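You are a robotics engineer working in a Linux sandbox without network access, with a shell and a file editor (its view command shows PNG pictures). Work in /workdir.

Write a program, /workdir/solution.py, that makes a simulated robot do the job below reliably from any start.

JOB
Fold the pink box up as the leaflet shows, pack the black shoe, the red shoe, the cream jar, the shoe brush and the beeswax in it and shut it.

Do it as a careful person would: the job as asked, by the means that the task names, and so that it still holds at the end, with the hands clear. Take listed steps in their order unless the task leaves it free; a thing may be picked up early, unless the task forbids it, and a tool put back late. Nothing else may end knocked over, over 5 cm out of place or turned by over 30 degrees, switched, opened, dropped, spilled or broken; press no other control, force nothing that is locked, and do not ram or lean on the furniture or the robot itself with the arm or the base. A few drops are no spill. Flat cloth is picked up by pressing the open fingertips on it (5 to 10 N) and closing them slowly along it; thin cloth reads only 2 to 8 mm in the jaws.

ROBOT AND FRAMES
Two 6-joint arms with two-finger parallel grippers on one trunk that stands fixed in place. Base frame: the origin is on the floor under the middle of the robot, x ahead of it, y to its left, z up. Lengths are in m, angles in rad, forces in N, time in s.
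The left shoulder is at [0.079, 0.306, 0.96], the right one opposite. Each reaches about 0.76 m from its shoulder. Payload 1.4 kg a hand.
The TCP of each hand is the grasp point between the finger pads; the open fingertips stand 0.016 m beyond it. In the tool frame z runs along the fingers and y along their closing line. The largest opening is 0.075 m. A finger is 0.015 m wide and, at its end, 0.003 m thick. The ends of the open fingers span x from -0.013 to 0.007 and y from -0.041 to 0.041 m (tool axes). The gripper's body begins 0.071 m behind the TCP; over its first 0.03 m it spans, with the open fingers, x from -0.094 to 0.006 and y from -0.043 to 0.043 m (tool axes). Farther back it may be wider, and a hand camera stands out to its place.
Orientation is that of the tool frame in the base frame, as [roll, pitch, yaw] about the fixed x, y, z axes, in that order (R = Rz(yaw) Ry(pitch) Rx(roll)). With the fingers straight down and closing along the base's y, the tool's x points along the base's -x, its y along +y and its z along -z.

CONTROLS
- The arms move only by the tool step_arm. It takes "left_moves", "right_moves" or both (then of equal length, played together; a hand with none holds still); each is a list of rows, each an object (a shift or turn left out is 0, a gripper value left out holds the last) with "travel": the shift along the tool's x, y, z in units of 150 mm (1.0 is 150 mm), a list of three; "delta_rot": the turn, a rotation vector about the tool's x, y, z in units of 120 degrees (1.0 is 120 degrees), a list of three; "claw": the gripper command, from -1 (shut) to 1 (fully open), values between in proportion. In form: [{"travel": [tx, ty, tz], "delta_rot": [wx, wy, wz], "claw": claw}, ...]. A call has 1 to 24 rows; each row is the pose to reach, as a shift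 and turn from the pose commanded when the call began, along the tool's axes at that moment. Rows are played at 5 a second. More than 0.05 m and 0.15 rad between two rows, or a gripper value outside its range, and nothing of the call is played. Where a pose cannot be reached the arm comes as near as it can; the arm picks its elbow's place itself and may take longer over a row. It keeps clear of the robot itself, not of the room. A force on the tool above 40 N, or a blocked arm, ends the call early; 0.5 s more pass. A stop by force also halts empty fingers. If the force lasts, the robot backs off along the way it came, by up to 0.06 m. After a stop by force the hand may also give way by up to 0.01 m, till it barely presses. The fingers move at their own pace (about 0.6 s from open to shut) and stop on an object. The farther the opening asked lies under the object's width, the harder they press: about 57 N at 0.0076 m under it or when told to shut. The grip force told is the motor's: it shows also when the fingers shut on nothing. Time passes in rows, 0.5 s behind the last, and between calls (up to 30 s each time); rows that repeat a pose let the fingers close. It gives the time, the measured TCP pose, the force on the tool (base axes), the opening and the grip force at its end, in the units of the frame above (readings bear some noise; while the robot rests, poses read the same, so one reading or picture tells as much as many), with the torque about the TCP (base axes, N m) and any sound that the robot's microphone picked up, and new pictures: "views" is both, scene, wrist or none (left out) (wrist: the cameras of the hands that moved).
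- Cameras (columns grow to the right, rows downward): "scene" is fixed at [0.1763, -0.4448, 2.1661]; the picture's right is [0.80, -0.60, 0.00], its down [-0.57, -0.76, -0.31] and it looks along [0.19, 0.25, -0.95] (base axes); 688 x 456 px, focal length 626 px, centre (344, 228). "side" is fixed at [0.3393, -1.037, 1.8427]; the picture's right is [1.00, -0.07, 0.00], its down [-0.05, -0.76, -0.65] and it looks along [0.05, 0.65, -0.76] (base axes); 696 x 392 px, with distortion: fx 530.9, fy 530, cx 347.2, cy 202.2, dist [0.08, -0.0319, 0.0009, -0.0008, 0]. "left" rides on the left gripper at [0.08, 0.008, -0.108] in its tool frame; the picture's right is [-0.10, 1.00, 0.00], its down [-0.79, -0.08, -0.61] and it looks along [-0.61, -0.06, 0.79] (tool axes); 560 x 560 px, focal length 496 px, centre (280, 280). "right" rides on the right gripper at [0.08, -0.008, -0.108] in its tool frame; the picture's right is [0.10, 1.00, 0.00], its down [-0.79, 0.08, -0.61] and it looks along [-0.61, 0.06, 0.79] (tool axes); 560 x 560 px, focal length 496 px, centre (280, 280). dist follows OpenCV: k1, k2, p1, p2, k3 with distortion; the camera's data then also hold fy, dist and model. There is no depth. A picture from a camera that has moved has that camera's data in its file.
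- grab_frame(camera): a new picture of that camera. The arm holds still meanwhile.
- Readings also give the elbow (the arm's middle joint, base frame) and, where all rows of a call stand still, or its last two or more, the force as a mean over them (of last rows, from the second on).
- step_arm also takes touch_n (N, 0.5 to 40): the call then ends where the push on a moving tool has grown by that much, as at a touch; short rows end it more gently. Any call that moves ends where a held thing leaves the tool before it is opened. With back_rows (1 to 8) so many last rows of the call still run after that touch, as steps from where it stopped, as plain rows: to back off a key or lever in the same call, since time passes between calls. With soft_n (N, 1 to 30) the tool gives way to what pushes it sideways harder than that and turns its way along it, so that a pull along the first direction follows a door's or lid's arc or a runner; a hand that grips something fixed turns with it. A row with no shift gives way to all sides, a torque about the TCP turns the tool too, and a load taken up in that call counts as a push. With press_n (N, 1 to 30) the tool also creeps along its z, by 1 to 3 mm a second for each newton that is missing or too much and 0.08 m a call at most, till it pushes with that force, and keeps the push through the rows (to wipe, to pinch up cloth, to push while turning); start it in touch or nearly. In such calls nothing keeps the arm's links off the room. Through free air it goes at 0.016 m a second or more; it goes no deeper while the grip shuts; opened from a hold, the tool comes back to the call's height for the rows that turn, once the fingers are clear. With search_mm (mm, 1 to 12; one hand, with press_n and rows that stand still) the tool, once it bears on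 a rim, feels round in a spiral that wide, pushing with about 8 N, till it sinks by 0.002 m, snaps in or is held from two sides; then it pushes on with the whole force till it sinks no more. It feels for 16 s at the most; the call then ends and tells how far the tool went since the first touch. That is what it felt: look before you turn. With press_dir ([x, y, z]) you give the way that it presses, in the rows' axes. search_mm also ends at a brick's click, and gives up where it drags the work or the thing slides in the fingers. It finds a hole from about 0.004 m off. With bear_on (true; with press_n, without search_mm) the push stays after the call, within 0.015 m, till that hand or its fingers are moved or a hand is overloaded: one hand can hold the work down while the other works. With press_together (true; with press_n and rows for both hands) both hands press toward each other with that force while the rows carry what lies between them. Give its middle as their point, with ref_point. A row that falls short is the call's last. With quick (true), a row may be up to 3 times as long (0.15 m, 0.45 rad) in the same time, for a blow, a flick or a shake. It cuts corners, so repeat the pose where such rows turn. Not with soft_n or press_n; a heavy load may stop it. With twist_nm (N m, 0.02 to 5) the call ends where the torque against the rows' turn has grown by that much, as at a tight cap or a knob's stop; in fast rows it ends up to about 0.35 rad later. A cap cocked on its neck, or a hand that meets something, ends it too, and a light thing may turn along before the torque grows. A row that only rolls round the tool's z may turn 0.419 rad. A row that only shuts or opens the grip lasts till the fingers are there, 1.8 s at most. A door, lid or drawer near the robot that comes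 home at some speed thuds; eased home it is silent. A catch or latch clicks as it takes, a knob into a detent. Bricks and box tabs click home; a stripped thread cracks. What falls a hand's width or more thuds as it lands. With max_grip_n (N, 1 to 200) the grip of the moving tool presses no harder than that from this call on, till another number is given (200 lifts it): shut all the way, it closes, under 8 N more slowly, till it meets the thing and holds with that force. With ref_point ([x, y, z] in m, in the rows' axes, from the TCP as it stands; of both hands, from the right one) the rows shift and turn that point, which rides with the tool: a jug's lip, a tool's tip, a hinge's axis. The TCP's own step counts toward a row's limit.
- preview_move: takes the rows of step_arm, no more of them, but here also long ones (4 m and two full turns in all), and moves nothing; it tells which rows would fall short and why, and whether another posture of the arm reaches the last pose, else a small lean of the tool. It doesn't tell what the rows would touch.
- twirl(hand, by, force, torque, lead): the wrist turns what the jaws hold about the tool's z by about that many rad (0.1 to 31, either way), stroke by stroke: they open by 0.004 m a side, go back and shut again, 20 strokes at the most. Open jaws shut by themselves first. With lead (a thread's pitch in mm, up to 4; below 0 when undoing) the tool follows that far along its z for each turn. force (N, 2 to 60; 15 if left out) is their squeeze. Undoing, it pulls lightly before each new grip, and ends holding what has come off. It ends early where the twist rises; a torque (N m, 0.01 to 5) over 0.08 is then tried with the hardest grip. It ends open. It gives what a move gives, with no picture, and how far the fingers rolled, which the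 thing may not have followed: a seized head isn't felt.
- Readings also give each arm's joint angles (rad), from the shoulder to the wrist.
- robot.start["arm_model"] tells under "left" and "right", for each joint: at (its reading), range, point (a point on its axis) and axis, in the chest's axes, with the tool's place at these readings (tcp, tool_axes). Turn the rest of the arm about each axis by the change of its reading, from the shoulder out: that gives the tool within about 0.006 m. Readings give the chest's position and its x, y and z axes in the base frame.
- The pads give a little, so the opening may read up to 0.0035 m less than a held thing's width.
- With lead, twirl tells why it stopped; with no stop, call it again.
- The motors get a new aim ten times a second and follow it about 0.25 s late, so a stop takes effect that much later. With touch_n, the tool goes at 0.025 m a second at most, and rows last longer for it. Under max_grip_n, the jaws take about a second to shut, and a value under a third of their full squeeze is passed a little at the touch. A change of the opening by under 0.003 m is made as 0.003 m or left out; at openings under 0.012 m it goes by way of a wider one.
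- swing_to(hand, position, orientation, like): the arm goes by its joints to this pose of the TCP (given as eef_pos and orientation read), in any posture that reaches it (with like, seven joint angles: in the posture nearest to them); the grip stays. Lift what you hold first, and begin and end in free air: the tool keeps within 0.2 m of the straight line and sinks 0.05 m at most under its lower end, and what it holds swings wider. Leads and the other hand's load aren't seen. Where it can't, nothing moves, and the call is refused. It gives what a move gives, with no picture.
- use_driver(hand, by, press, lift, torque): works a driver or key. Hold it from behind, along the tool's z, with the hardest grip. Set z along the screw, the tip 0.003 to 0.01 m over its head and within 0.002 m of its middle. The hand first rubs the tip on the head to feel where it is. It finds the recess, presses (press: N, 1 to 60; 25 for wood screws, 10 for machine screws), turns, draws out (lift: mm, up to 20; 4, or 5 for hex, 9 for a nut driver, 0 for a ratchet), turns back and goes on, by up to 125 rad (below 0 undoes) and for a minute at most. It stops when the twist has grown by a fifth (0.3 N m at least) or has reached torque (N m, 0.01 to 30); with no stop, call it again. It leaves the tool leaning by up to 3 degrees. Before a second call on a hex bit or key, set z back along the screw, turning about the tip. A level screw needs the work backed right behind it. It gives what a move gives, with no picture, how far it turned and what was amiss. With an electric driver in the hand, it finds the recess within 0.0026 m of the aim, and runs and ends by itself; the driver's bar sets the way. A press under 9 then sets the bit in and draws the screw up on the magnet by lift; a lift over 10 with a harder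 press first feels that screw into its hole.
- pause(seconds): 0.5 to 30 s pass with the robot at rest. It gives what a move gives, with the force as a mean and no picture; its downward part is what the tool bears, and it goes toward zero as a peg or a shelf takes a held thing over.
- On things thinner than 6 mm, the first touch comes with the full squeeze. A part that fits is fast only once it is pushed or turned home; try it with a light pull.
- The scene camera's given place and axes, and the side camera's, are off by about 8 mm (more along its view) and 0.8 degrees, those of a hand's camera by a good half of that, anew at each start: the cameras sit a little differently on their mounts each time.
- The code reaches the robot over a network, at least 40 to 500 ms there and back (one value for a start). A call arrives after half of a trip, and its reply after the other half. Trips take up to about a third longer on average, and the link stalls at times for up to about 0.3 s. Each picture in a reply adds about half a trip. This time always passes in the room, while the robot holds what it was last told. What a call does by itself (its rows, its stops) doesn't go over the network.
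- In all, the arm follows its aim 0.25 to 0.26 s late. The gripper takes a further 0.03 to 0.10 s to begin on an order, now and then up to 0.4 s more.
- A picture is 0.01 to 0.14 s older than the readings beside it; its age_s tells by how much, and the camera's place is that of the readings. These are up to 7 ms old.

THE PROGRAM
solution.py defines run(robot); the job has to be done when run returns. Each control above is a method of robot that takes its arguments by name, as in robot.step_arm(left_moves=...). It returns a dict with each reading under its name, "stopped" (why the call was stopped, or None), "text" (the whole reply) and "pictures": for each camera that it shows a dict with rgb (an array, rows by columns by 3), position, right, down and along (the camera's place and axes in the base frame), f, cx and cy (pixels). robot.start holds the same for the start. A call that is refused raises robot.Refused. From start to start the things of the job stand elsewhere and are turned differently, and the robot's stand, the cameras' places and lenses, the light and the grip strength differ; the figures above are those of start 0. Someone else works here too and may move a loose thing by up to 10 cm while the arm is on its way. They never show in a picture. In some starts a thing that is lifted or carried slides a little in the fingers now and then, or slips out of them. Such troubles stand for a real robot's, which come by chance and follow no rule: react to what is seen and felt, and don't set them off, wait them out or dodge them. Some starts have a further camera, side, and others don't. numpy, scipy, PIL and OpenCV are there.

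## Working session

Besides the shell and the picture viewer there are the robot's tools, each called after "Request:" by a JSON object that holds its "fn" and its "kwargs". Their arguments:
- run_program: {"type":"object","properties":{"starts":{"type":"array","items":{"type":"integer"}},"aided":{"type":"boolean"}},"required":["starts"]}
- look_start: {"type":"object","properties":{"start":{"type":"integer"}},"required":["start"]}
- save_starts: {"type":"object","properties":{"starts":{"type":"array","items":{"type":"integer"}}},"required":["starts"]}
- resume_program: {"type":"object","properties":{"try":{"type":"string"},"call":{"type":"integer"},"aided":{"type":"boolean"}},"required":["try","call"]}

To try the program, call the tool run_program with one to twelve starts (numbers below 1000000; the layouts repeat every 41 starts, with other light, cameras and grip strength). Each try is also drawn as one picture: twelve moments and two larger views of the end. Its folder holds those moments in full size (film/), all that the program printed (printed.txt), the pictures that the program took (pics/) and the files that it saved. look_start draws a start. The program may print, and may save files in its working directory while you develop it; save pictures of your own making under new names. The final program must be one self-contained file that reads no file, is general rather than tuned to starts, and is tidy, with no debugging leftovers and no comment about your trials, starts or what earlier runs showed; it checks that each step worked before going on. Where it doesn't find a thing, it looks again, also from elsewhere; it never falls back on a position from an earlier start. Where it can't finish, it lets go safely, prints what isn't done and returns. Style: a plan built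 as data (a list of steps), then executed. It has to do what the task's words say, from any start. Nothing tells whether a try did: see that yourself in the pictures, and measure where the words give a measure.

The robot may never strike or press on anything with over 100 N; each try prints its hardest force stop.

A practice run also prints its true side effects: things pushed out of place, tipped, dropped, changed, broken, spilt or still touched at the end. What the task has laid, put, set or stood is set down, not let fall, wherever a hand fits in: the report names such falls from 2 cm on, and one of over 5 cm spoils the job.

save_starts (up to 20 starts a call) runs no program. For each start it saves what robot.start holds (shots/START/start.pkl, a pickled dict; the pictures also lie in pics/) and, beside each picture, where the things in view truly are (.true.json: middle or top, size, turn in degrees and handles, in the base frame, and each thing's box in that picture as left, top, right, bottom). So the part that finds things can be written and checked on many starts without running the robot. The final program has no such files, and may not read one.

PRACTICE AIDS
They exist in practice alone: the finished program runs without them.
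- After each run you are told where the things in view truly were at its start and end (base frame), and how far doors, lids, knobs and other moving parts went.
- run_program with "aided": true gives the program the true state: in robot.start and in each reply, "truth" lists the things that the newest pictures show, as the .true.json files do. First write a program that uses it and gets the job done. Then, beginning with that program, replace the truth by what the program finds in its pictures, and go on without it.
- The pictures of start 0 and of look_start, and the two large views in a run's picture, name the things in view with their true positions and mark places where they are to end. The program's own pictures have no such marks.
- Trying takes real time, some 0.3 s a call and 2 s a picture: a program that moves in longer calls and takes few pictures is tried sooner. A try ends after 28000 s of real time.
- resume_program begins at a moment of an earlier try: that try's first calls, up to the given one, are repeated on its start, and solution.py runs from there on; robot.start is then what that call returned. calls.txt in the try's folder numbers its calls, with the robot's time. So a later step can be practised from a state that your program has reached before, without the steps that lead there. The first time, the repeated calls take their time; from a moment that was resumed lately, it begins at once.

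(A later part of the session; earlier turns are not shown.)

```bash
cd /workdir && grep -h "^Setback" runs/1{08,09,11,12,13,14}_start*/log.txt | sed -E 's/\(stopped in row [0-9]+ \((left|right) hand\)//; s/(left|right) //' | cut -c1-90 | sort | uniq -c | sort -rn; echo; python3 - <<'EOF'
import glob,re
for f in sorted(glob.glob('/workdir/runs/1[01][0-9]_start*/log.txt')):
    if int(f.split('/')[3][:3])<108: continue
    t=open(f).read(); st=t.split('== STAGE')
    c=[s.count('Setback') for s in st[1:]]
    if max(c,default=0)>=4: print(f.split('/')[3],c,'OK' if 'folded, packed' in t else 'FAIL')
EOF
awk '/STAGE 2/{f=1} /STAGE 3/{f=0} f' runs/114_start325/log.txt | grep -v "^    see\|CHECKPOINT" | sed -E 's/missing.*//' | cut -c1-150 | sed -n '78,175p'; cat v/ev_new.txt
```

```text
     40 Setback: the fingers did not hook over the lid's rim
     39 Setback: there is no place for the box at which the arms can go on
     34 Setback: the box is not where it was
     31 Setback: an arm cannot follow its way
     25 Setback: the hand did not get hold of the box
     20 Setback: the shoe brush is not where it was
     20 Setback: the inner wall slipped off the finger
     15 Setback: it found no way there; nothing moved
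     14 Setback: the hands cannot move the box on
     14 Setback: the black shoe is not between the jaws
     13 Setback: the side is not between the jaws
     13 Setback: the cream jar is not where it was
     12 Setback: the side slipped off the finger
     12 Setback: a move was stopped : the arm was blocked (hand on something outside); the command
     11 Setback: the beeswax is not where it was
     11 Setback: a move was stopped : the held thing the tool; the commanded pose is now the measu
      9 Setback: there is no place to put the red shoe aside
      9 Setback: the arms cannot reach what is to be done
      7 Setback: the black shoe is not where it was
      6 Setback: there is no place to put the black shoe aside
      6 Setback: the lid has come open again
      4 Setback: the red shoe is not between the jaws
      4 Setback: the inner wall does not go down into the box
      4 Setback: the box cannot be made out
      3 Setback: the shoe brush did not come down to its place
      3 Setback: the red shoe is not where it was
      3 Setback: the front wall slipped off the finger
      3 Setback: the fingers came down on the black shoe
      3 Setback: the arm's calibration did not come out
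      3 Setback: a move was stopped : the force on the tool passed its limit at 40 N (the readings
      2 Setback: the red shoe slipped from the jaws
      2 Setback: the inner wall's tabs did not click into their slots
      2 Setback: the black shoe did not come down to its place
      2 Setback: the arm cannot reach its place
      1 Setback: the shoe brush is not between the jaws
      1 Setback: the fingers did not get under the lid
      1 Setback: the fingers came down on the shoe brush
      1 Setback: the back ear slipped from the jaws
      1 Setback: a move was stopped : the arm was blocked; the commanded pose is now the measured 

108_start127 [0, 0, 0, 1, 0, 0, 0, 4, 0, 0] OK
108_start135 [0, 0, 2, 0, 1, 0, 0, 0, 0, 9] FAIL
108_start139 [0, 0, 1, 0, 0, 0, 0, 0, 0, 9] FAIL
108_start143 [0, 0, 0, 0, 0, 0, 1, 0, 9] FAIL
108_start146 [0, 0, 0, 0, 0, 0, 0, 0, 8] FAIL
109_start205 [0, 0, 0, 0, 0, 0, 1, 0, 2, 9] FAIL
109_start226 [0, 0, 5, 0, 9] FAIL
109_start228 [0, 0, 0, 0, 0, 0, 0, 0, 6] FAIL
109_start229 [0, 0, 6, 0, 0, 0, 0, 0, 0, 0] OK
109_start230 [0, 1, 1, 0, 0, 0, 0, 0, 9] FAIL
109_start231 [0, 0, 1, 0, 9] FAIL
109_start242 [0, 0, 3, 0, 0, 0, 1, 0, 8] FAIL
111_start264 [0, 0, 1, 0, 0, 0, 1, 0, 1, 13] FAIL
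111_start276 [1, 0, 0, 0, 0, 0, 4, 0, 1, 0] OK
111_start277 [0, 0, 0, 0, 0, 1, 0, 0, 0, 13] FAIL
111_start278 [0, 0, 0, 0, 0, 0, 1, 0, 2, 13] FAIL
112_start287 [1, 0, 0, 0, 0, 0, 14] FAIL
112_start314 [0, 0, 1, 0, 13] FAIL
112_start324 [0, 3, 5, 6, 0, 0, 1, 0, 12] FAIL
112_start325 [1, 0, 1, 0, 0, 0, 0, 13] FAIL
113_start324 [0, 0, 5, 5, 0, 0, 1, 0, 0, 0] OK
113_start325 [1, 0, 2, 0, 0, 0, 0, 0, 13] FAIL
113_start335 [1, 0, 0, 0, 13] FAIL
114_start325 [1, 0, 6, 0, 0, 0, 0, 0, 1, 0] OK
114_start329 [0, 0, 0, 0, 0, 0, 0, 0, 13] FAIL
114_start346 [0, 0, 0, 0, 0, 0, 0, 0, 13] FAIL
  282 hold miss [-0.8  0.2  0.5] P [-0.  -0.1 -0.2] g2.2/50 SR86 FR-13 BR-13
  survey [ 400.  -139.6  105.3] SL47 SR84 FR-12 BR-14 | 399 -142 z742 yaw105 t0 SL25 
== DO left side score 14 at [ 400.  -139.6  105.3] Clamp r{sense1, along0, pitch0}
  check ['right'] True [0.1 0. ]
  294 astride tip [16.1 11.9] P [0.  0.1 0.1] g46.6/0 SL25
  296 clamped tip [-0.8 21.5] P [ 0.6 -0.1 -3.1] g6.0/40 SL44
  squeezed 0.0
Setback: the left side is not between the jaws
  survey [ 391.1 -113.   106.1] SL55 SR84 FR-12 BR-14 | 387 -105 z741 yaw106 t0  
== station [ 440. -130.  105.] 0.44
== leg [ 391.1 -113.   106.1] [ 440. -130.  105.] 4 of 4 left
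  check ['left'] True [5.5 0.6]
  311 hold miss [-0.4  0.2  0.2] P [-0.   0.1 -0. ] g2.2/50 SR86 FR-13 BR-13
  survey [ 438.2 -125.8  104.8] SL55 SR84 FR-12 BR-14 | 439 -128 z742 yaw105 t0  
== DO left side score 14 at [ 438.2 -125.8  104.8] Clamp r{sense1, along0, pitch0}
  check ['right'] True [0.3 0.1]
  327 astride tip [18.1 13.3] P [0.1 0.  0. ] g46.9/0 SL24
  329 clamped tip [-0.3 22.9] P [ 0.7  0.  -2.4] g4.2/49 SL42
  squeezed 0.0
Setback: the left side is not between the jaws
  survey [ 432.8 -105.2  104.4] SL56 SR84 FR-12 BR-14 | 429 -98 z742 yaw105 t0  
== station [ 460. -160.  105.] 0.44
== leg [ 432.8 -105.2  104.4] [ 460. -160.  105.] 5 of 5 left
  check ['left'] True [3.9 1.2]
  343 hold miss [-0.7  0.5 -0.4] P [0.  0.  0.2] g2.1/50 SR86 FR-13 BR-13
  survey [ 457.7 -154.9  105. ] SL55 SR84 FR-12 BR-14 | 459 -158 z741 yaw105 t0  
== DO left side score 14 at [ 457.7 -154.9  105. ] Clamp r{sense1, along0, pitch0}
  check ['right'] True [0.1 0. ]
  362 astride tip [17.9 15.6] P [ 0.  -0.1 -0.9] g46.9/0 SL27
  364 clamped tip [ 1.5 19. ] P [ 0.3 -0.2 -1. ] g0.0/29 SL25
Setback: the left side is not between the jaws
  survey [ 445.7 -118.4  105.8] SL10 SR84 FR-12 BR-14 | 447 -122 z742 yaw106 t0  
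== station [400.  -75.   97.5] 0.88
== leg [ 445.7 -118.4  105.8] [400.  -75.   97.5] 5 of 5 left
  check ['left'] True [6.6 0.3]
  381 hold miss [0.1 0.1 2.6] P [-0.2  0.  -0.6] g1.9/50 SR86 FR-12 BR-13
  survey [400.6 -78.8  98.1] SL7 SR84 FR-12 BR-14 | 398 -76 z742 yaw98 t0  
== DO left side score 16 at [400.6 -78.8  98.1] SideStroke r{sense1, along0, pitch10} Hold l{}
  check ['left', 'right'] True [1.4 0. ]
  402 hold miss [-1.4 -1.9 -2.5] P [  0.4  -1.7 -21.9] g74.8/0 SL25 SR85 FR-12 BR-13
  check ['right', 'left'] True [0.5 0. ]
  414 anch tip [39.5  1.4] P [-9.9  0.3 -3.3] g75.0/2 SL30 SR85 FR-12 BR-13
  !! 415 right hand out of reach, approached as far as the arm can: row 4 (row 4: the arm would meet the other arm; short by 0.003 m and 0.0 rad)
  !! 416 right hand out of reach, approached as far as the arm can: row 2 (row 2: the arm would meet the other arm; short by 0.005 m and 0.0 rad)
  416 10 tip [11.8  8.7] P [-5.6  0.2 -0.5] g75.0/2 SL77 SR85 FR-12 BR-13
  428 up tip [ 2.4 21.6] P [-3.6  0.1  5. ] g74.8/2 SL83 SR85 FR-12 BR-13
  survey [400.3 -78.7  97.9] SL53 SR84 FR-12 BR-14 | 398 -76 z741 yaw98 t0  
== station [ 400.  -185.    97.5] 0.39
== leg [400.3 -78.7  97.9] [ 400.  -185.    97.5] 7 of 7 left
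  check ['left'] True [2.3 1.1]
  439 hold miss [-0.8  0.5  0.5] P [-0.1 -0.1 -0.2] g2.2/50 SR86 FR-12 BR-13
  survey [ 402.  -179.7   97.7] SL51 SR84 FR-12 BR-14 | 402 -182 z742 yaw98 t0 SL43 
== DO left side score 14 at [ 402.  -179.7   97.7] Clamp r{sense1, along0, pitch0}
  check ['right'] True [4.9 0.1]
  451 astride tip [16.7 12.3] P [ 0.1 -0.   0.3] g47.5/0 SL43
  !! 453 stopped in row 2 (right hand): the held thing left the tool; the commanded pose is now the measured one
  454 clamped tip [-11.8  28.7] P [ 2.3 -0.2 -5.6] g2.2/50 SL73
  squeezed 3.4
  squeezed 3.4
  squeezed 3.3
  458 over tip [-16.9  22.8] P [ 2.9  0.3 -6. ] g3.3/50 SL140 FL-6 BL-6
  460 clamped tip [ 2.9 15.4] P [-0.2 -0.1  0.3] g2.1/51 SL80
  squeezed 3.2
  squeezed 2.5
  464 over tip [-22.4   9.6] P [ 3.6  0.5 -3.6] g2.2/50 SL148 FL-28 BL-28
  466 rel tip [ 5.9 76.4] P [-0.2 -0.3  0.9] g24.1/0 SL86 FL-13 BL-13
  survey [ 408.4 -181.3   98.2] SL89 SR84 FL-12 FR-12 BL-12 BR-14 | 409 -182 z742 yaw98 t0 SL86 BL-13 
```

```bash
cd /workdir && cat v/ev_new.txt | tail -30 && wc -l src/*.py && cat mk.sh
```

```text
   274 src/a_geom.py
    98 src/b_box.py
   221 src/c_arm.py
   296 src/d_see.py
   140 src/d_things.py
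   245 src/e_start.py
   214 src/f_plan.py
   464 src/g_fold.py
   316 src/h_pack.py
   167 src/i_move.py
   233 src/j_shut.py
   216 src/k_run.py
  2884 total
#!/bin/bash
# ./mk.sh X.py [checkpoint.pkl ...]
cd /workdir; cat src/*.py dev.py $(echo $1 | tr , " ") > solution.py; shift
if [ -n "$1" ]; then echo "DEV.resume = []" >> solution.py; fi
for c in "$@"; do echo "DEV.resume.append('$(base64 -w0 $c)')" >> solution.py; python3 -c "import pickle;print('$c call',pickle.load(open('$c','rb'))['calls'])"; done
python3 -m py_compile solution.py
```

```bash
cd /workdir && cat src/h_pack.py
```

```text
# ---------------------------------------------------------------- handling the things

SLOTS = {"black shoe": (47, -24, 0), "red shoe": (47, 32, 0), "cream jar": (-82, -20, 0),
         "shoe brush": (-62, 40, 0), "beeswax": (-35, -20, 90)}
HOVER, PULL, HOPELESS = 80.0, 60.0, -8.0


class Grasp(Way):
    """The jaws take a thing across, pitched along it. If they come skewed or tilted, they turn it their way as they shut."""

    def __init__(self, name, across, pitch, along, skew=0, tilt=0, play=15):
        long, wide, high = THINGS[name]
        self.frame, self.kind = np.eye(4), (across % 180 * (long > wide), pitch, along)
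        self.width = long if abs(sin(across)) > 0.9 else wide
        self.gap = min(self.width / cos(skew) + 2 * play, OPEN)
        spot = shift(z=max(high / 2, 14, 12 + self.gap / 2 * abs(sin(tilt)))) @ rz(across) @ shift(along)
        hand = DOWN @ ry(pitch) @ shift(z=10 - TIP)
        self.held, self.turn = spot @ hand, rz(skew) @ spot @ rx(tilt) @ hand
        self.cost = abs(pitch) / 10 + abs(skew) / 4 + abs(tilt) / 3 + abs(along) / 6 + (15 - play) / 4 + (self.width > wide)

    def at(self, height, gap):
        return Pose(self.frame @ shift(z=height) @ self.turn, gap)

    def outline(self):
        return [self.at(height, self.gap) for height in (HOVER, 35, 0)]


@functools.cache
def grasps(name, plain):
    """The ways to pick a thing up, plain or of all kinds, and the ways to set it down."""
    long, wide, _ = THINGS[name]
    turns = range(0, 360, 30 if long == wide else 90 if long < 60 else 180)
    choices = list(itertools.product(turns, range(-45, 46, 15), (0,) if plain or name != "shoe brush" else (0, -17, 17)))
    skews = (0,) if long == wide else (0, -15, 15, -30, 30)
    manners = itertools.product(skews, (0,) if plain else (0, -12, 12, -24, 24), (15,) if plain else (15, 5))
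    picks = [Grasp(name, *choice, *manner) for manner in manners for choice in choices]
    return Ways(picks, NOTHING), [Grasp(name, *choice, play=1) for choice in choices]


class Transfers:
    """The ways in which either hand can pick a thing up, to choose from for a goal."""

    def __init__(self, cell, name, obstacles, pose=None):
        pose = cell.things[name] if pose is None else pose
        for plain in (True, False):
            picks, places = grasps(name, plain)
            found = {arm: picks.open_to(arm, pose, obstacles, -3 if plain else 4) for arm in cell.arms.values()}
            self.hope = max((room - pick.cost for options in found.values() for pick, room, _ in options), default=-np.inf)
            if self.hope > 8:
                break
        self.allowance = np.clip(8 - self.hope, 0, 30)      # a thing that is hard to take is taken all the same
        self.options, self.easy = [], False
        for arm, options in found.items():
            best = {pick.kind: (room, pick.given(arm, pose)) for pick, room, _ in reversed(options)}
            if best:
                self.options.append((arm, best, Ways([place for place in places if place.kind in best], NOTHING)))
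            self.easy |= plain and any(abs(pick.kind[1]) <= 15 and room > 7 for room, pick in best.values())

    def best(self, goal, obstacles, least, spare):
        """The best score above the least, and the pick and the place that have it."""
        best = least, []
        for arm, picks, places in self.options:
            for place, room, _ in places.open_to(arm, goal, obstacles, spare):
                its_room, pick = picks[place.kind]
                score = min(min(room, its_room) - pick.cost + self.allowance, room)
                if score > best[0]:
                    best = score, [pick, place.given(arm, goal)]
        return best


def hope_for(cell, name, pose=None):
    """How well a thing could be taken if the box were out of the way."""
    return max(Transfers(cell, name, np.r_[cell.fixtures, cell.loose_points(name)], pose).hope, -30)


def look_for(cell, view, name, expected):
    """A thing's pose near where it is expected, turned as little from that as can be. A grazing view tells nothing."""
    score, seen = see_thing(view, cell.world, name, [expected[:2, 3]], 26, name in cell.handled, expected[2, 3] - TABLE)
    print("  look", name, "%.2f" % score, None if seen is None else place_of(seen) - place_of(expected), "%.0f" % steepness(cell.world.camera(view)[:3, 3], expected[:3, 3]))  #D
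    if score > LIKELY[name] and steepness(cell.world.camera(view)[:3, 3], expected[:3, 3]) > 38:
        return shift(*seen[:3, 3]) @ rz(place_of(expected)[2] + wrap(place_of(seen)[2] - place_of(expected)[2], min(LOOKS[name][3], 180)))


def aim_at(cell, view, name, pick):
    """Make sure that the thing still lies where the pick expects it, and let the pick follow it."""
    seen = look_for(cell, view, name, pick.frame)
    if seen is None:
        del cell.things[name]
    else:
        cell.things[name] = seen
    expect(seen is not None and (apart(seen, pick.frame) < (20, 20)).all(), f"the {name} is not where it was")
    pick.frame = seen


def pick_up(cell, name, pick):
    arm = pick.arm
    park(cell, OTHER[arm.hand])
    aim_at(cell, peek(arm, apply(pick.frame, (0, 0, 15)), pick.at(HOVER, OPEN).tool), name, pick)
    travel(arm, pick.at(HOVER, pick.gap))
    arm.move(pick.at(45, pick.gap))
    if steepness(apply(arm.tool(), EYE), pick.frame[:3, 3]) > 45:
        aim_at(cell, cell.look(arm.hand), name, pick)
        arm.move(pick.at(40, pick.gap))
    arm.settle(1.5)
    cell.handled.add(name)
    arm.move(pick.at(0, pick.gap), step=12)
    show("astride", pick)
    expect(pick.miss()[2] < 6, f"the fingers came down on the {name}")
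    arm.move(*[pick.at(0, 0.0)] * 7, max_grip_n=20)
    show("gripped", pick)
    expect(0.68 * pick.width < arm.gap() < pick.width + 9, f"the {name} is not between the jaws")
    arm.load = apply(inverse(pick.held), thing_points(name))
    arm.move(pick.at(15, 0.0), pick.at(50, 0.0), step=15, holding=True)


def set_down(cell, name, place):
    """Lower the thing to its place, allowing for how it has slid in the jaws. Tells whether it is seen to lie there."""
    arm, goal = place.arm, place.frame
    travel(arm, place.at(50, 0.0))
    arm.settle(1.5)
    expect(arm.gap() > 10, f"the {name} slipped from the jaws")
    held = arm.tool() @ inverse(place.held)
    held = box_at(*place_of(held)) @ shift(z=held[2, 3] - TABLE)
    seen = look_for(cell, cell.look(arm.hand), name, held)
    if seen is not None:
        slid, turned = apply(inverse(arm.tool()), seen[:3, 3]) - apply(inverse(arm.tool()), held[:3, 3]), apart(seen, held)[1]
        if abs(slid[1]) < 5 and turned < 16 and max(length(slid), turned) > 3:
            place.frame = goal @ inverse(seen) @ held
    cell.things[name] = goal
    for height in (40, 20, 20):         # a thing that hangs askew in the jaws comes level as it is set down
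        arm.move(place.at(height, 0.0), place.at(10, 0.0), place.at(-2, 0.0), step=10, holding=True)
        show("down", place)
        if place.miss()[2] < 13:
            break
    expect(place.miss()[2] < 13, f"the {name} did not come down to its place")
    gap = arm.gap() + 10
    arm.move(*[place.at(-1, gap)] * 3, max_grip_n=200)
    arm.load = None
    arm.move(place.at(35, gap), place.at(HOVER, gap), step=15)
    seen = look_for(cell, cell.look(arm.hand), name, goal)
    if seen is not None and (apart(seen, goal) < (20, 25)).all():
        cell.things[name] = seen
        return True
    return False


def slots(cell, name, box):
    """A thing's places in the box: one, or two while it is empty. At the first the shoes lie to the left."""
    ends = [np.sign(pose[0, 3] * SLOTS[other][0]) for other, pose in cell.packed.items()][:1]
    x, y, yaw = SLOTS[name]
    return [box @ shift(x * end, y, CARD) @ rz(yaw) for end in ends or np.copysign(1, box[1, 0]) * np.array([1, -1])]


def take_stock(cell):
    """Count as packed what lies in the folded box, near enough to its place there."""
    box = cell.world.box()
    for name, pose in list(cell.things.items()) if cell.world.angle("inner wall") > 80 else ():
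        if any((apart(pose, slot, min(LOOKS[name][3], 180)) < (22, 28)).all() for slot in slots(cell, name, box)):
            cell.packed[name] = shift(z=CARD) @ inverse(box) @ box_at(*place_of(cell.things.pop(name)))


def transfer(cell, name, pick, place):
    """Take a thing into the box or to another place on the table; if it will not go there, take it back."""
    pick_up(cell, name, pick)
    del cell.things[name]
    try:
        if set_down(cell, name, place):
            take_stock(cell)
    except (Stuck, cell.robot.Refused):
        cell.things.pop(name, None)
        if pick.arm.load is not None and pick.arm.gap() > 10:
            set_down(cell, name, pick)
        raise
    cell.put_aside.add(name)


class Rake(Way):
    """Half-open fingers go down behind a thing, given as points, and draw it along x."""

    HEIGHT = 13.0

    def __init__(self, points, lean):
        x, _, z = points[abs(points[:, 1]) < 26].T
        behind = (x - (z - self.HEIGHT) * sin(lean) / cos(lean)).min() - 10 - FINGER_END / cos(lean)
        self.frame, self.cost = shift(behind, 0, self.HEIGHT), lean / 15
        self.turn = rz(180) @ ry(-lean) @ DOWN @ shift(z=-TIP)

    def at(self, height, pull=0.0):
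        return Pose(self.frame @ shift(pull, 0, height) @ self.turn, 26.0)

    def outline(self):
        return [self.at(HOVER), self.at(40), self.at(0), self.at(0, PULL + 10), self.at(HOVER, PULL)]

    def draw(self, name):
        self.arm.move(self.at(0), step=8)
        show("behind", self)
        expect(self.miss()[2] < 8, f"the fingers came down on the {name}")
        self.arm.move(self.at(0, PULL + 10), step=8)
        show("raked", self)
        self.arm.move(self.at(4, PULL), self.at(HOVER, PULL), step=12)


class Drag(Hold):
    """Shut fingertips press on a thing that they cannot get behind, and draw it along x."""

    def __init__(self, roll, lean):
        super().__init__((6, 0), roll, lean, (2, 0, -3), 0.0)
        self.cost += 15

    def drawn(self, height, share=0.0):
        return self.at(height, share).moved(shift(*PULL * self.frame[:3, 0]))

    def outline(self):
        return [self.at(HOVER), self.at(35), self.at(5), self.drawn(5), self.drawn(HOVER)]

    def draw(self, name):
        for height in range(THINGS[name][2] - 3, 0, -4):
            self.arm.move(self.at(height), step=6)
            show(("drag", height), self)
            if self.arm.push()[2] < -2:
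                break
        self.arm.move(self.at(height, 1), self.drawn(height, 1), step=6)
        show("drawn", self)
        self.arm.move(self.drawn(height), self.drawn(HOVER), step=12)


def ways_out(cell, name):
    """The way to draw a thing toward the table's middle, if it is hard to take where it lies. Shoes are hard to hold askew."""
    if name not in cell.things or cell.drawn.count(name) > 2:
        return []
    pose, obstacles, options = cell.things[name], cell.obstacles(name), [(-np.inf, [])]
    (x, y, _), points, hope = place_of(pose), apply(pose, thing_points(name)), hope_for(cell, name)
    to_rake, to_drag = (HOPELESS, HOPELESS) if name in cell.put_aside else (16, 9) if name.endswith("shoe") else (10, HOPELESS)
    for turn in range(-60, 61, 15) if hope < to_rake else ():
        frame = box_at(x, y, bearing(380 - x, -y / 3) + turn)
        pull = shift(*PULL * frame[:3, 0])
        here, there = apply(inverse(frame), points), apply(pull, points)
        gain = min(hope_for(cell, name, pull @ pose), 20) - hope + (max(reach_to(pose), 480) - max(reach_to(pull @ pose), 480)) / 15
        safe = cell.inside_table(there).min() > min(cell.inside_table(points).min(), 20)
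        if not safe or room_to(obstacles[obstacles[:, 2] > TABLE + 8], there) < 8 or gain < (2 if hope > HOPELESS else 0):
            continue
        kinds = [Ways([Rake(here, lean) for lean in (0, 20, 35, 45, 52)], [here] * 3 + [NOTHING] * 2)]
        if hope < to_drag and not turn:
            kinds.append(Ways([Drag(roll, lean) for roll in range(0, 360, 30) for lean in range(-45, 46, 15)], NOTHING))
        gain -= abs(turn) / 20 + 5 * (Space(cell, []).room(there) < -6)
        options += [(gain + min(room, 12) - way.cost, [way.given(arm, frame)])
                    for kind in kinds for arm in cell.arms.values() for way, room, _ in kind.open_to(arm, frame, obstacles)]
    return max(options, key=lambda option: option[0])[1]


def draw_out(cell, name, way):
    cell.drawn.append(name)
    cell.handled.add(name)
    print("== draw", name, type(way).__name__, way.arm.hand, "c%.0f" % way.cost, place_of(cell.things[name]), place_of(way.frame)[2])  #D
    park(cell, OTHER[way.arm.hand])
    high, low = way.outline()[:2]
    travel(way.arm, high)
    way.arm.move(low)
    way.arm.settle(1.5)
    way.draw(name)
    cell.things[name] = shift(*0.9 * PULL * way.frame[:3, 0]) @ cell.things[name]


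def unhem(cell, name):
    for way in ways_out(cell, name):
        draw_out(cell, name, way)
        survey(cell)


class Space:
    """The part of the table that the box and the hands are going to need."""

    def __init__(self, cell, boxes, poses=()):
        points = surface(cell.world.angles(), lowest=0)
        floor = np.r_[points[points[:, 2] < 50, :2], grid(range(-100, 101, 25), range(-50, 51, 25))]
        floor = apply(np.array([cell.world.box(), *boxes]), np.c_[floor, np.zeros(len(floor))])[..., :2]
        self.floor, self.poses = cKDTree(floor.reshape(-1, 2)), stack(poses) if poses else None

    def room(self, points):
        """How much room a thing, given as points, leaves."""
        room = self.floor.query(points[:, :2])[0].min() - 14
        return room if self.poses is None else min(room, hand_clearance(self.poses.tool, self.poses.gap, points).min() - 6)


def ways_aside(cell, name, space):
    """The pick and place that take a thing out of a space: far from the table's middle, but in easy reach."""
    obstacles = cell.obstacles(name)
    goals = box_at(*grid(np.arange(cell.near_edge + 34, 600, 25), np.arange(cell.left_edge - 34, -600, -25), range(0, 180, 30)).T)
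    points = apply(goals, thing_points(name)[::3])
    crowding = np.maximum(45 - room_to(obstacles, points), 0)
    costs = np.maximum(400 - length(goals[:, :2, 3] - (390, 0)), 0) / 15 + crowding / 4 + np.maximum(abs(reach_to(goals) - 340) - 120, 0) / 8
    costs += 12 * ~in_plain_view(cell, points).all(1) + np.maximum(70 - room_to(cell.fixtures, points), 0) / 3
    usable = (cell.inside_table(points).min(1) > 8) & (crowding < 25) & (room_to(space.floor.data, points[..., :2]) > 24)
    transfers, best = Transfers(cell, name, obstacles), (-np.inf, [])
    for i in sorted(np.flatnonzero(usable), key=costs.__getitem__):
        if min(transfers.hope + transfers.allowance, 14) - costs[i] <= best[0]:
            break
        if space.room(points[i]) > 10:
            score, ways = transfers.best(goals[i], obstacles, max(best[0] + costs[i], 0), -10)
            best = max(best, (min(score, 14) - costs[i] if ways else -np.inf, ways), key=lambda option: option[0])
    if best[1]: print("== aside", name, "%.0f" % best[0], best[1][0].arm.hand, place_of(cell.things[name]), place_of(best[1][1].frame))  #D
    return best[1]


def make_room(cell, space):
    """Put aside what lies in a space; tells whether anything did."""
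    rooms = {name: space.room(apply(pose, thing_points(name))) for name, pose in cell.things.items()}
    crowding = sorted((name for name in rooms if rooms[name] < 0), key=rooms.get, reverse=True)
    for name in crowding:
        unhem(cell, name)
        ways = ways_aside(cell, name, space)
        expect(ways, f"there is no place to put the {name} aside")
        transfer(cell, name, *ways)
    return bool(crowding)
```

```bash
cd /workdir && cat src/k_run.py
```

```text
# ---------------------------------------------------------------- the plan

EASY, POOR, PATIENCE = 12.5, 4.0, 12        # scores of ways, and setbacks that one stage may have


class Fold:
    """A step that turns a crease, and maybe others along with it, to some angle at least. It may need another step first."""

    def __init__(self, name, ways, act, least, after=None, along=()):
        self.name, self.ways, self.act, self.least, self.after, self.creases = name, ways, act, least, after, (name, *along)

    def done(self, cell):
        return min(map(cell.world.angle, self.creases)) >= self.least

    def ready(self, cell):
        return self.after is None or self.after.done(cell)

    def planner(self, cell):
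        return functools.partial(arrange, cell, self.ways(cell.world.angles(), self.name))

    def perform(self, cell, ways):
        make_room(cell, Space(cell, [], [pose for way in ways for pose in way.outline()]))
        self.act(cell, self.name, *ways)
        survey(cell)
        expect(self.done(cell), f"the {self.name} did not stay folded")


class Crease(Fold):
    """A fold that keeps only if it has once been led far past its place."""

    def done(self, cell):
        return self.name in cell.creased and super().done(cell)


class Pack:
    """A step that puts a thing into the box. One that is hard to take waits for the others, or is brought nearer first."""

    def __init__(self, name):
        self.name = name

    def done(self, cell):
        return self.name in cell.packed

    def ready(self, cell):
        return self.name in cell.things

    def planner(self, cell):
        if not self.ready(cell):
            return lambda box, least: (least, [])
        drags = ways_out(cell, self.name)
        if drags:
            return lambda box, least: (EASY, drags)
        if hope_for(cell, self.name) < min(max(hope_for(cell, other) for other in cell.things), 14):
            return lambda box, least: (least, [])
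        transfers = Transfers(cell, self.name, cell.obstacles(self.name))
        without_box = Transfers(cell, self.name, np.r_[cell.fixtures, cell.loose_points(self.name)])
        inside = np.r_[surface(cell.world.angles()), cell.contents()]
        handy = transfers.easy or self.name in cell.put_aside
        nearer = functools.cache(lambda: ways_aside(cell, self.name, Space(cell, [])))

        def plan(box, least):
            goal, obstacles = slots(cell, self.name, box)[0], np.r_[cell.fixtures, apply(box, inside)]
            score, ways = transfers.best(goal, obstacles, least, 12)
            if without_box.hope > transfers.hope + 3:       # where it is now, the box is in the hand's way
                its_score, its_ways = without_box.best(goal, obstacles, score, 12)
                if its_ways and sweep(its_ways[0].arm, stack(its_ways[0].outline()), obstacles)[0].min() > 10:
                    return its_score, its_ways
            return (score, ways) if (score > EASY and not transfers.allowance) or handy or not nearer() else (EASY, nearer())

        return plan

    def perform(self, cell, ways):
        (draw_out if len(ways) == 1 else transfer)(cell, self.name, *ways)
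        survey(cell)


class Calibrate:
    """A step that gives an arm its bearings, and with it the camera over the table."""

    def __init__(self, hand):
        self.hand = hand

    def done(self, cell):
        return cell.arms[self.hand].calibrated

    def perform(self, cell):
        survey(cell, surroundings=True)
        calibrate(cell, self.hand)
        survey(cell, surroundings=True)


class Unhem:
    """A step that gets a thing out of an awkward place while the flat blank leaves room for that."""

    def __init__(self, name):
        self.name = name

    def done(self, cell):
        return not ways_out(cell, self.name)

    def perform(self, cell):
        unhem(cell, self.name)


def setbacks_at(cell, box):
    return sum((apart(box, other) < (35, 20)).all() for other in cell.setbacks)


def choose_station(cell, planners):
    """The pose of the box at which the open steps are easiest, allowing for what it takes to get it there."""
    here, points = cell.world.box(), surface(cell.world.angles(), lowest=0)[::2]
    things = [cKDTree(apply(pose, thing_points(name))) for name, pose in cell.things.items()]
    routes, best = Routes(cell), [-np.inf, None]

    def cost(box):
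        way, overhang = apart(box, here), -cell.inside_table(apply(box, SLABS["base"])).min()
        in_the_way = sum(thing.query(apply(box, points), distance_upper_bound=30)[0].min() < 30 for thing in things)
        moving = 0.15 + way[0] / 1000 + way[1] / 300 + 0.1 * in_the_way
        lid_away = max(box[0, 1], 0)
        return moving * (box is not here) + max(overhang, 0) / 300 + 0.5 * lid_away + 0.15 * setbacks_at(cell, box) ** 2

    def consider(boxes):
        for its_cost, box in sorted(zip(map(cost, boxes), boxes), key=lambda option: option[0]):
            worth, feasible = len(planners) - its_cost, False
            for step, planner in planners.items():
                if worth <= best[0]:
                    break
                score, ways = planner(box, POOR)
                worth -= 1 - min((score - POOR) / 12, 1) ** 2
                feasible |= bool(ways) and step.ready(cell)
            else:
                if feasible and worth > best[0] and (box is here or routes.to(box) is not None):
                    best[:] = worth, box

    def with_room(places):
        boxes = box_at(*places.T)
        return list(boxes[box_room(cell, boxes) > 15])

    consider([here] + with_room(grid(range(300, 501, 40), range(-120, 121, 60), range(-180, 180, 30))))
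    if best[0] < 0.35:
        consider(with_room(grid(range(260, 521, 20), range(-240, 241, 40), range(-180, 180, 15))))
    for steps in ((20, 30, 15), (10, 15, 7.5)):
        if best[1] is not None and best[1] is not here:
            consider(with_room(place_of(best[1]) + grid(*[(-each, 0, each) for each in steps])))
    expect(best[1] is not None, "there is no place for the box at which the arms can go on")
    print("== station", place_of(best[1]), "%.2f" % best[0])  #D
    return best[1]


def in_turn(cell, steps):
    steps[0].perform(cell)


def easiest_first(cell, steps):
    """Do one of a stage's open steps, after moving the box if none is easy where it is."""
    def best_here():
        options = [(*planner(cell.world.box(), 0.0), step) for step, planner in planners.items() if step.ready(cell)]
        return max(options, key=lambda option: min(option[0], EASY + 4), default=(0, [], None))

    planners, cell.station = {step: step.planner(cell) for step in steps}, cell.world.box()
    score, ways, step = best_here()
    if score < EASY or setbacks_at(cell, cell.station) > 1:
        cell.station = choose_station(cell, planners)
        bring_box(cell, cell.station)
        planners = {step: step.planner(cell) for step in steps}
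        score, ways, step = best_here()
    expect(ways, "the arms cannot reach what is to be done")
    note(step, score, ways)  #D
    step.perform(cell, ways)


LIFTS = [Fold(f"{end} side", lift_side_ways, lift_side, 25) for end in ENDS]
PLAN = [
    ("calibrate the arms", in_turn, [Calibrate(hand) for hand in HANDS]),
    ("bring the things within reach", in_turn, [Unhem(name) for name in THINGS]),
    ("fold up the sides", easiest_first, LIFTS + [Crease(lift.name, bend_side_ways, bend_side, 72, after=lift) for lift in LIFTS]),
    ("fold the four ears in", easiest_first,
     [Crease(f"{end} {which} ear", ear_ways, turn_flap, 70) for which in ("front", "back") for end in ENDS]),
    ("fold the front wall up, over and into its slots", easiest_first, [Fold("front wall", roll_ways, roll_front, 75, along=["inner wall"])]),
    ("raise the back wall with the lid", easiest_first, [Fold("back wall", raise_lid_ways, raise_lid, 20)]),
    ("fold the lid's wings in", easiest_first, [Crease(f"{end} wing", wing_ways, turn_flap, 75) for end in ENDS]),
    ("fold the lid's flap in", easiest_first, [Crease("lid flap", flap_ways, turn_flap, 45)]),
    ("pack the things", easiest_first, [Pack(name) for name in THINGS]),
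    ("shut the lid", easiest_first, [Fold("lid", shut_ways, shut_lid, 80, along=["back wall"])]),
]


def finish(cell, advance, steps):
    """Work at a stage till all its steps are seen to be done, or patience runs out. Tells which."""
    cell.setbacks, troubles = [], (Stuck, cell.robot.Refused)
    for _ in range(len(steps) + PATIENCE):
        if all(step.done(cell) for step in steps):
            break
        try:
            advance(cell, [step for step in steps if not step.done(cell)])
        except troubles as trouble:
            print("Setback:", trouble)
            cell.setbacks.append(cell.station)
            withdraw(cell)
            with contextlib.suppress(*troubles):
                survey(cell)
    return all(step.done(cell) for step in steps)


def run(robot):
    cell = Cell(robot)
    cell = begin(robot)  #D
    for index, (title, advance, steps) in enumerate(PLAN):
        if skip(cell, index, title): continue  #D
        if not finish(cell, advance, steps):
            withdraw(cell)
            print("Not done:", "; ".join(stage[0] for stage in PLAN[index:]))
            return
    print("The box is folded, packed and shut.")
```

```bash
cd /workdir && cat src/g_fold.py | sed -n 1,260p; ls -la v/ev_new.txt; ps aux | grep -E "python|dry" | head
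```

```text
# ---------------------------------------------------------------- folding

def check_box(cell, hands, *ways):
    """Make sure from close by, else from above, that the box has not been moved, and let the ways follow it."""
    world, before = cell.world, cell.world.box()
    world.doubt_box(2, 0.7)
    seen = any(world.see_box(cell.look(hand)) > 0.6 for hand in hands) or world.see_box(cell.look("scene")) > 0.5
    print("  check", hands, seen, apart(world.box(), before))  #D
    expect(seen and (apart(world.box(), before) < (12, 4)).all(), "the box is not where it was")
    for way in ways:
        way.follow(before, world.box())


def take_hold(hold):
    hold.arm.cell.holder = hold.arm.hand
    hold.arm.move(hold.at(45), hold.at(28))
    hold.arm.settle(1.5)
    hold.arm.move(*hold.prelude(), hold.at(8), hold.at(3), hold.at(0), *[hold.at(0, 1)] * 3, step=10)
    show("hold", hold)
    expect(length(hold.miss()) < 12 and hold.arm.gap() > 1, "the hand did not get hold of the box")


def let_go(hold):
    hold.arm.move(*[hold.at(0)] * 3, hold.at(15), hold.at(60), step=15)


def take_places(cell, way, hold=None):
    """Bring the working hand over its place, and let the other one hold the box."""
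    park(cell, OTHER[way.arm.hand])
    start = way.outline()[0]
    travel(way.arm, Pose(start.tool, OPEN) if own_room(way.arm, Pose(start.tool, OPEN)) > 0 else start)
    if hold:
        travel(hold.arm, hold.at(60))
        check_box(cell, [hold.arm.hand, way.arm.hand], way, hold)
        take_hold(hold)
    check_box(cell, [way.arm.hand] + ([hold.arm.hand] if hold else []), way)


@contextlib.contextmanager
def in_place(cell, way, hold=None):
    take_places(cell, way, hold)
    yield way.arm
    if hold:
        let_go(hold)
    park(cell, OTHER[way.arm.hand])


def swept(angles, name, *stages, without=()):
    """The box's points at all stages of a crease's turn."""
    fixed = set(PANELS) - set(family(name))
    return np.concatenate([surface(angles, without)] + [surface({**angles, name: stage}, fixed) for stage in stages])


class SideStroke(Finger):
    """The outer finger's pad lifts a side wall by its edge."""

    WIDTH, YIELD, FIRM, LEAN, GAP = 41.1, 5.7, 11.0, 4.0, 74.0

    def __init__(self, frame, sense, pitch):
        super().__init__(frame, sense, pitch)
        self.cost = np.interp(pitch, (-10, 0, 10, 20), (8, 6.5, 1.5, 0.5))       # the fingertip's corner holds the edge best

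    def beside(self, height, force=(0, 0), off=5.0):
        return self.at(self.WIDTH + off, height - CARD / 2, self.LEAN, self.GAP, force)

    def along_arc(self, angle, rest, overlap, most):
        """The pose with the wall at an angle, its edge so far up the pad, and the force that this takes."""
        need = self.YIELD * np.clip((angle - rest) / (18 + 0.4 * rest), 0, 1)
        inward = min(most, max(need, 2.0) / max(sin(angle), 0.01))
        lift = (need - inward * sin(angle)) / max(cos(angle), 0.3)
        x, z = self.WIDTH * cos(angle) + CARD / 2 * sin(angle), self.WIDTH * sin(angle) - CARD / 2 * cos(angle)
        return self.at(x, z - overlap, self.LEAN, self.GAP, (-inward, lift))

    def outline(self):
        return [self.beside(60), self.along_arc(0, 0, 0, self.FIRM), self.along_arc(24, 0, 0, self.FIRM),
                self.along_arc(45, 5, 3, 8), self.along_arc(70, 5, 3, 8)]


def lift_side_ways(angles, name):
    frame, outward = crease_frame(angles, name), np.sign(CREASE[name][0, 3])
    strokes = [SideStroke(frame, sense, pitch) for sense in (1, -1) for pitch in (-30, -20, -10, 0, 10, 20)]
    holding = holds([(-outward * x, 0) for x in (20, 45, 70)], (-35, -15, 0, 15, 35), (2 * outward, 0, -23))
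    return [(Ways(strokes, surface(angles, family(name))), Ways(holding, swept(angles, name, 70)))]


def touch_table(finger, above, down):
    """Set the fingertip on the table, and take the height read there for the table's."""
    finger.arm.move(above)
    finger.arm.settle()
    finger.arm.move(Pose(down.tool, down.gap, at=down.at), down, step=5)
    if -1.5 < finger.miss()[2] < 5:
        finger.frame = shift(z=finger.miss()[2]) @ finger.frame


def meet_edge(stroke, force):
    """Push the finger against the flap's edge, and take the place where it stops for the edge's. Tells if it does stop."""
    touch_table(stroke, stroke.beside(10), stroke.beside(0, (0, -2)))
    stroke.arm.move(stroke.beside(0, (-3, -3), 0), stroke.beside(0, (-force, -2), 0), step=6)
    if length(stroke.miss()[:2]) > 16:
        return False
    stroke.frame = shift(*np.clip(stroke.miss()[:2], -10, 10)) @ stroke.frame
    stroke.arm.move(stroke.beside(0, (-force, -2), 0), step=6)
    show("anch", stroke)
    return True


def lift_side(cell, name, stroke, hold):
    """A first, short stroke leaves the edge a little off the table, so that the second gets under it."""
    with in_place(cell, stroke, hold) as arm:
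        frame = stroke.frame
        cell.world.set_angle(name, 0, 15)
        for angle in range(10, 39, 4) if meet_edge(stroke, stroke.FIRM) else ():
            arm.move(stroke.along_arc(angle, 0, 0, stroke.FIRM), step=3)
            show(angle, stroke)
            if stroke.push()[0] > -6:
                arm.move(stroke.at(10, 30, stroke.LEAN, stroke.GAP))
            if stroke.place()[1] > stroke.WIDTH * sin(23) - CARD / 2:
                break
        stroke.frame = frame
        arm.move(stroke.beside(12), step=12)
        if not meet_edge(stroke, 8):
            arm.move(stroke.beside(0))
        arm.move(*[stroke.along_arc(angle, 5, 3, 8) for angle in range(10, 71, 5)], step=3)
        show("up", stroke)
        lifted = stroke.push()[0] < -2.5
        stroke.frame = frame
        arm.move(stroke.at(stroke.place()[0], 35, stroke.LEAN, stroke.GAP), stroke.beside(35), stroke.beside(60), step=10)
        expect(lifted, f"the {name} slipped off the finger")
        cell.world.set_angle(name, 43, 5)


class Clamp(Finger):
    """The jaws take a raised flap from its free edge and turn it round its crease; the table holds the rest flat."""

    RADIUS, PEAK = 18.0, 152.0

    def around(self, angle, inner=0.0, outer=0.0, back=0.0, press=0.0):
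        """The tool in line with the flap at an angle, the pads so far to its inner and outer side."""
        radius = self.RADIUS + back
        return self.at(radius * cos(angle) + outer * sin(angle), radius * sin(angle) - outer * cos(angle),
                       90 - angle, inner + outer, (0, -press))

    def astride(self, back=0.0):
        return self.around(80, 8, 39, back)

    def outline(self):
        return [self.astride(60), self.astride(-6), self.around(110), self.around(self.PEAK, press=3)]


def bend_side_ways(angles, name):
    frame = crease_frame(angles, name)
    clamps = [Clamp(frame, sense, pitch) for sense in (1, -1) for pitch in (-40, -30, -20, -10, 0, 10, 20)]
    return [(Ways(clamps, surface(angles, family(name))), None)]


def bend_side(cell, name, clamp):
    """Bend a side far over, so that it springs back to upright. Jaws that have only its rim take it again, deeper."""
    back = np.clip(20 * sin(cell.world.angle(name)) - clamp.RADIUS, -9, 0)
    with in_place(cell, clamp) as arm:
        arm.move(clamp.astride(60), clamp.astride(30))
        arm.settle(1.5)
        arm.move(clamp.astride(back))
        show("astride", clamp)
        cell.world.set_angle(name, 0, 30)
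        arm.move(*[clamp.around(80, 8, outer, back) for outer in (30, 22, 14)])
        for _ in range(3):
            arm.move(*[clamp.around(80, half, half, back) for half in (8, 4, 0, 0, 0)])
            show("clamped", clamp)
            expect(arm.squeeze() or arm.gap() > 1, f"the {name} is not between the jaws")
            arm.move(*[clamp.around(angle, press=3) for angle in np.linspace(85, clamp.PEAK, 11)], turn=7)
            expect(arm.squeeze() or arm.gap() > 1, f"the {name} slipped from the jaws")
            if arm.gap() < 4 and clamp.place()[1] < 17.5:
                cell.call("pause", seconds=7)
                cell.creased.add(name)
            show("over", clamp)
            arm.move(*[clamp.around(angle) for angle in range(135, 84, -10)], *[clamp.around(85, 12, 12)] * 3)
            if name in cell.creased:
                break
            back = -2
        for crease in family(name):
            cell.world.set_angle(crease, 85 if crease == name else -13, 4)
        arm.move(clamp.around(85, 12, 12, 60))
        show("rel", clamp)


def mix(before, after, share):
    return {name: angle + (after[name] - angle) * share for name, angle in before.items()}


class Grip(Way):
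    """The jaws take a flap and lead it from where it stands over a peak, and back to where it will rest.

    With no pitch the tool points at the crease, else partly along it. To spare the wrist it may start rolled ahead
    of the flap, which the jaws then bring round as they shut.
    """

    def __init__(self, name, stages, sense, pitch, ahead, spot, play):
        self.name, self.spot, self.pitch, self.sense, self.play = name, spot, pitch, sense, play
        self.start, self.peak, self.rest = stages
        self.taken = {**self.start, name: self.start[name] + ahead}
        self.turn = rz(pitch) @ pose_of(np.c_[(0, sense, 0), (0, 0, -sense), (-1, 0, 0)])
        self.frame, self.cost = np.eye(4), ahead / 15

    def at(self, angles, play=0.0, back=0.0):
        lead, pivot = max(self.taken[self.name] - angles[self.name], 0), 8 * cos(self.pitch)
        flap = self.frame @ crease_frame(angles, self.name) @ ry(-angles[self.name]) @ shift(*self.spot)
        return Pose(flap @ shift(pivot) @ ry(-lead) @ shift(-pivot) @ self.turn @ shift(z=-TIP - back), 2 * play + 0.5 * lead)

    def through(self, before, after, count):
        return [self.at(mix(before, after, share)) for share in np.linspace(0, 1, count)]

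    def outline(self):
        return [self.at(self.start, self.play, 50), self.at(self.start, self.play), *self.through(self.taken, self.peak, 7),
                self.at(self.rest, 10, 50)]


def grip_ways(angles, name, peak, places, play, touched, holding, held=()):
    """Ways to grip a flap at places given as (pitch, spot), and to hold the box meanwhile."""
    peak = {**angles, **peak}
    rest = {**mix(peak, angles, 0.6), name: 0.635 * (peak[name] - 11)}
    grips = [Grip(name, (angles, peak, rest), sense, pitch, ahead, spot, play)
             for sense in (1, -1) for pitch, spot in places for ahead in (0, 25, 50)]
    stages = [mix(angles, peak, share) for share in (0, 0, *np.linspace(0, 1, 7))] + [rest]
    return [(Ways(grips, [surface(stage, touched) for stage in stages]),
             Ways(holding, np.concatenate([surface(stage, held) for stage in stages[2:9:2]])))]


def ear_ways(angles, name):
    outward, up = np.sign(CREASE[name][0, 3]), np.sign(crease_frame(angles, name)[2, 1])
    places = [(up * pitch, (33 - 6 * cos(pitch), up)) for pitch in (60, 75, 90, 105, 120)]
    spots = [(-outward * x, y) for x, y in ((65, 0), (80, 175), (0, 200), (70, -125))]
    side = PANELS[name][0]
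    return grip_ways({**angles, side: 88}, name, {name: 153}, places, 17, (name, side), holds(spots, (-45, 0, 45, 90), (0, 0, -8)))


def wing_ways(angles, name):
    up = np.sign(CREASE[name][0, 3])
    places = [(up * pitch, (16 + 8 * sin(pitch), up * 18 * sin(pitch))) for pitch in (20, 40, 55, 70, 85)]
    return grip_ways(angles, name, {name: 150, "back wall": min(angles["back wall"], 30)}, places, 13, [name], front_pinches(-75, -40, 0, 40, 75), FRONT)


def flap_ways(angles, name):
    places = [(pitch, (15 + 6 * abs(sin(pitch)), 85 * np.sign(pitch) * (abs(pitch) > 35))) for pitch in range(-75, 76, 15)]
    return grip_ways(angles, name, {name: 118, "back wall": min(angles["back wall"], 20)}, places, 13, [name], front_pinches(-75, -40, 0, 40, 75), FRONT)


def turn_flap(cell, name, grip, hold):
    with in_place(cell, grip, hold) as arm:
        arm.move(*[grip.at(grip.start, grip.play, 50)] * 2, grip.at(grip.start, grip.play, 30))
        arm.settle(1.5)
        arm.move(*[grip.at(grip.start, play) for play in (grip.play, 9, 4)], *grip.through(grip.start, grip.taken, 5),
                 *[grip.at(grip.taken)] * 3, step=10)
        show("clamped", grip)
        expect(arm.squeeze(), f"the {name} is not between the jaws")
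        cell.world.set_angle(name, 40, 20)
        arm.move(*grip.through(grip.taken, grip.peak, 12), turn=7)
        expect(arm.squeeze(), f"the {name} slipped from the jaws")
        cell.call("pause", seconds=5)
        cell.creased.add(name)
        show("over", grip)
-rw-r--r-- 1 agent agent 0 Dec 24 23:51 v/ev_new.txt
agent    27505  0.0  0.0   4320  2692 ?        S    23:52   0:00 grep -E python|dry
```

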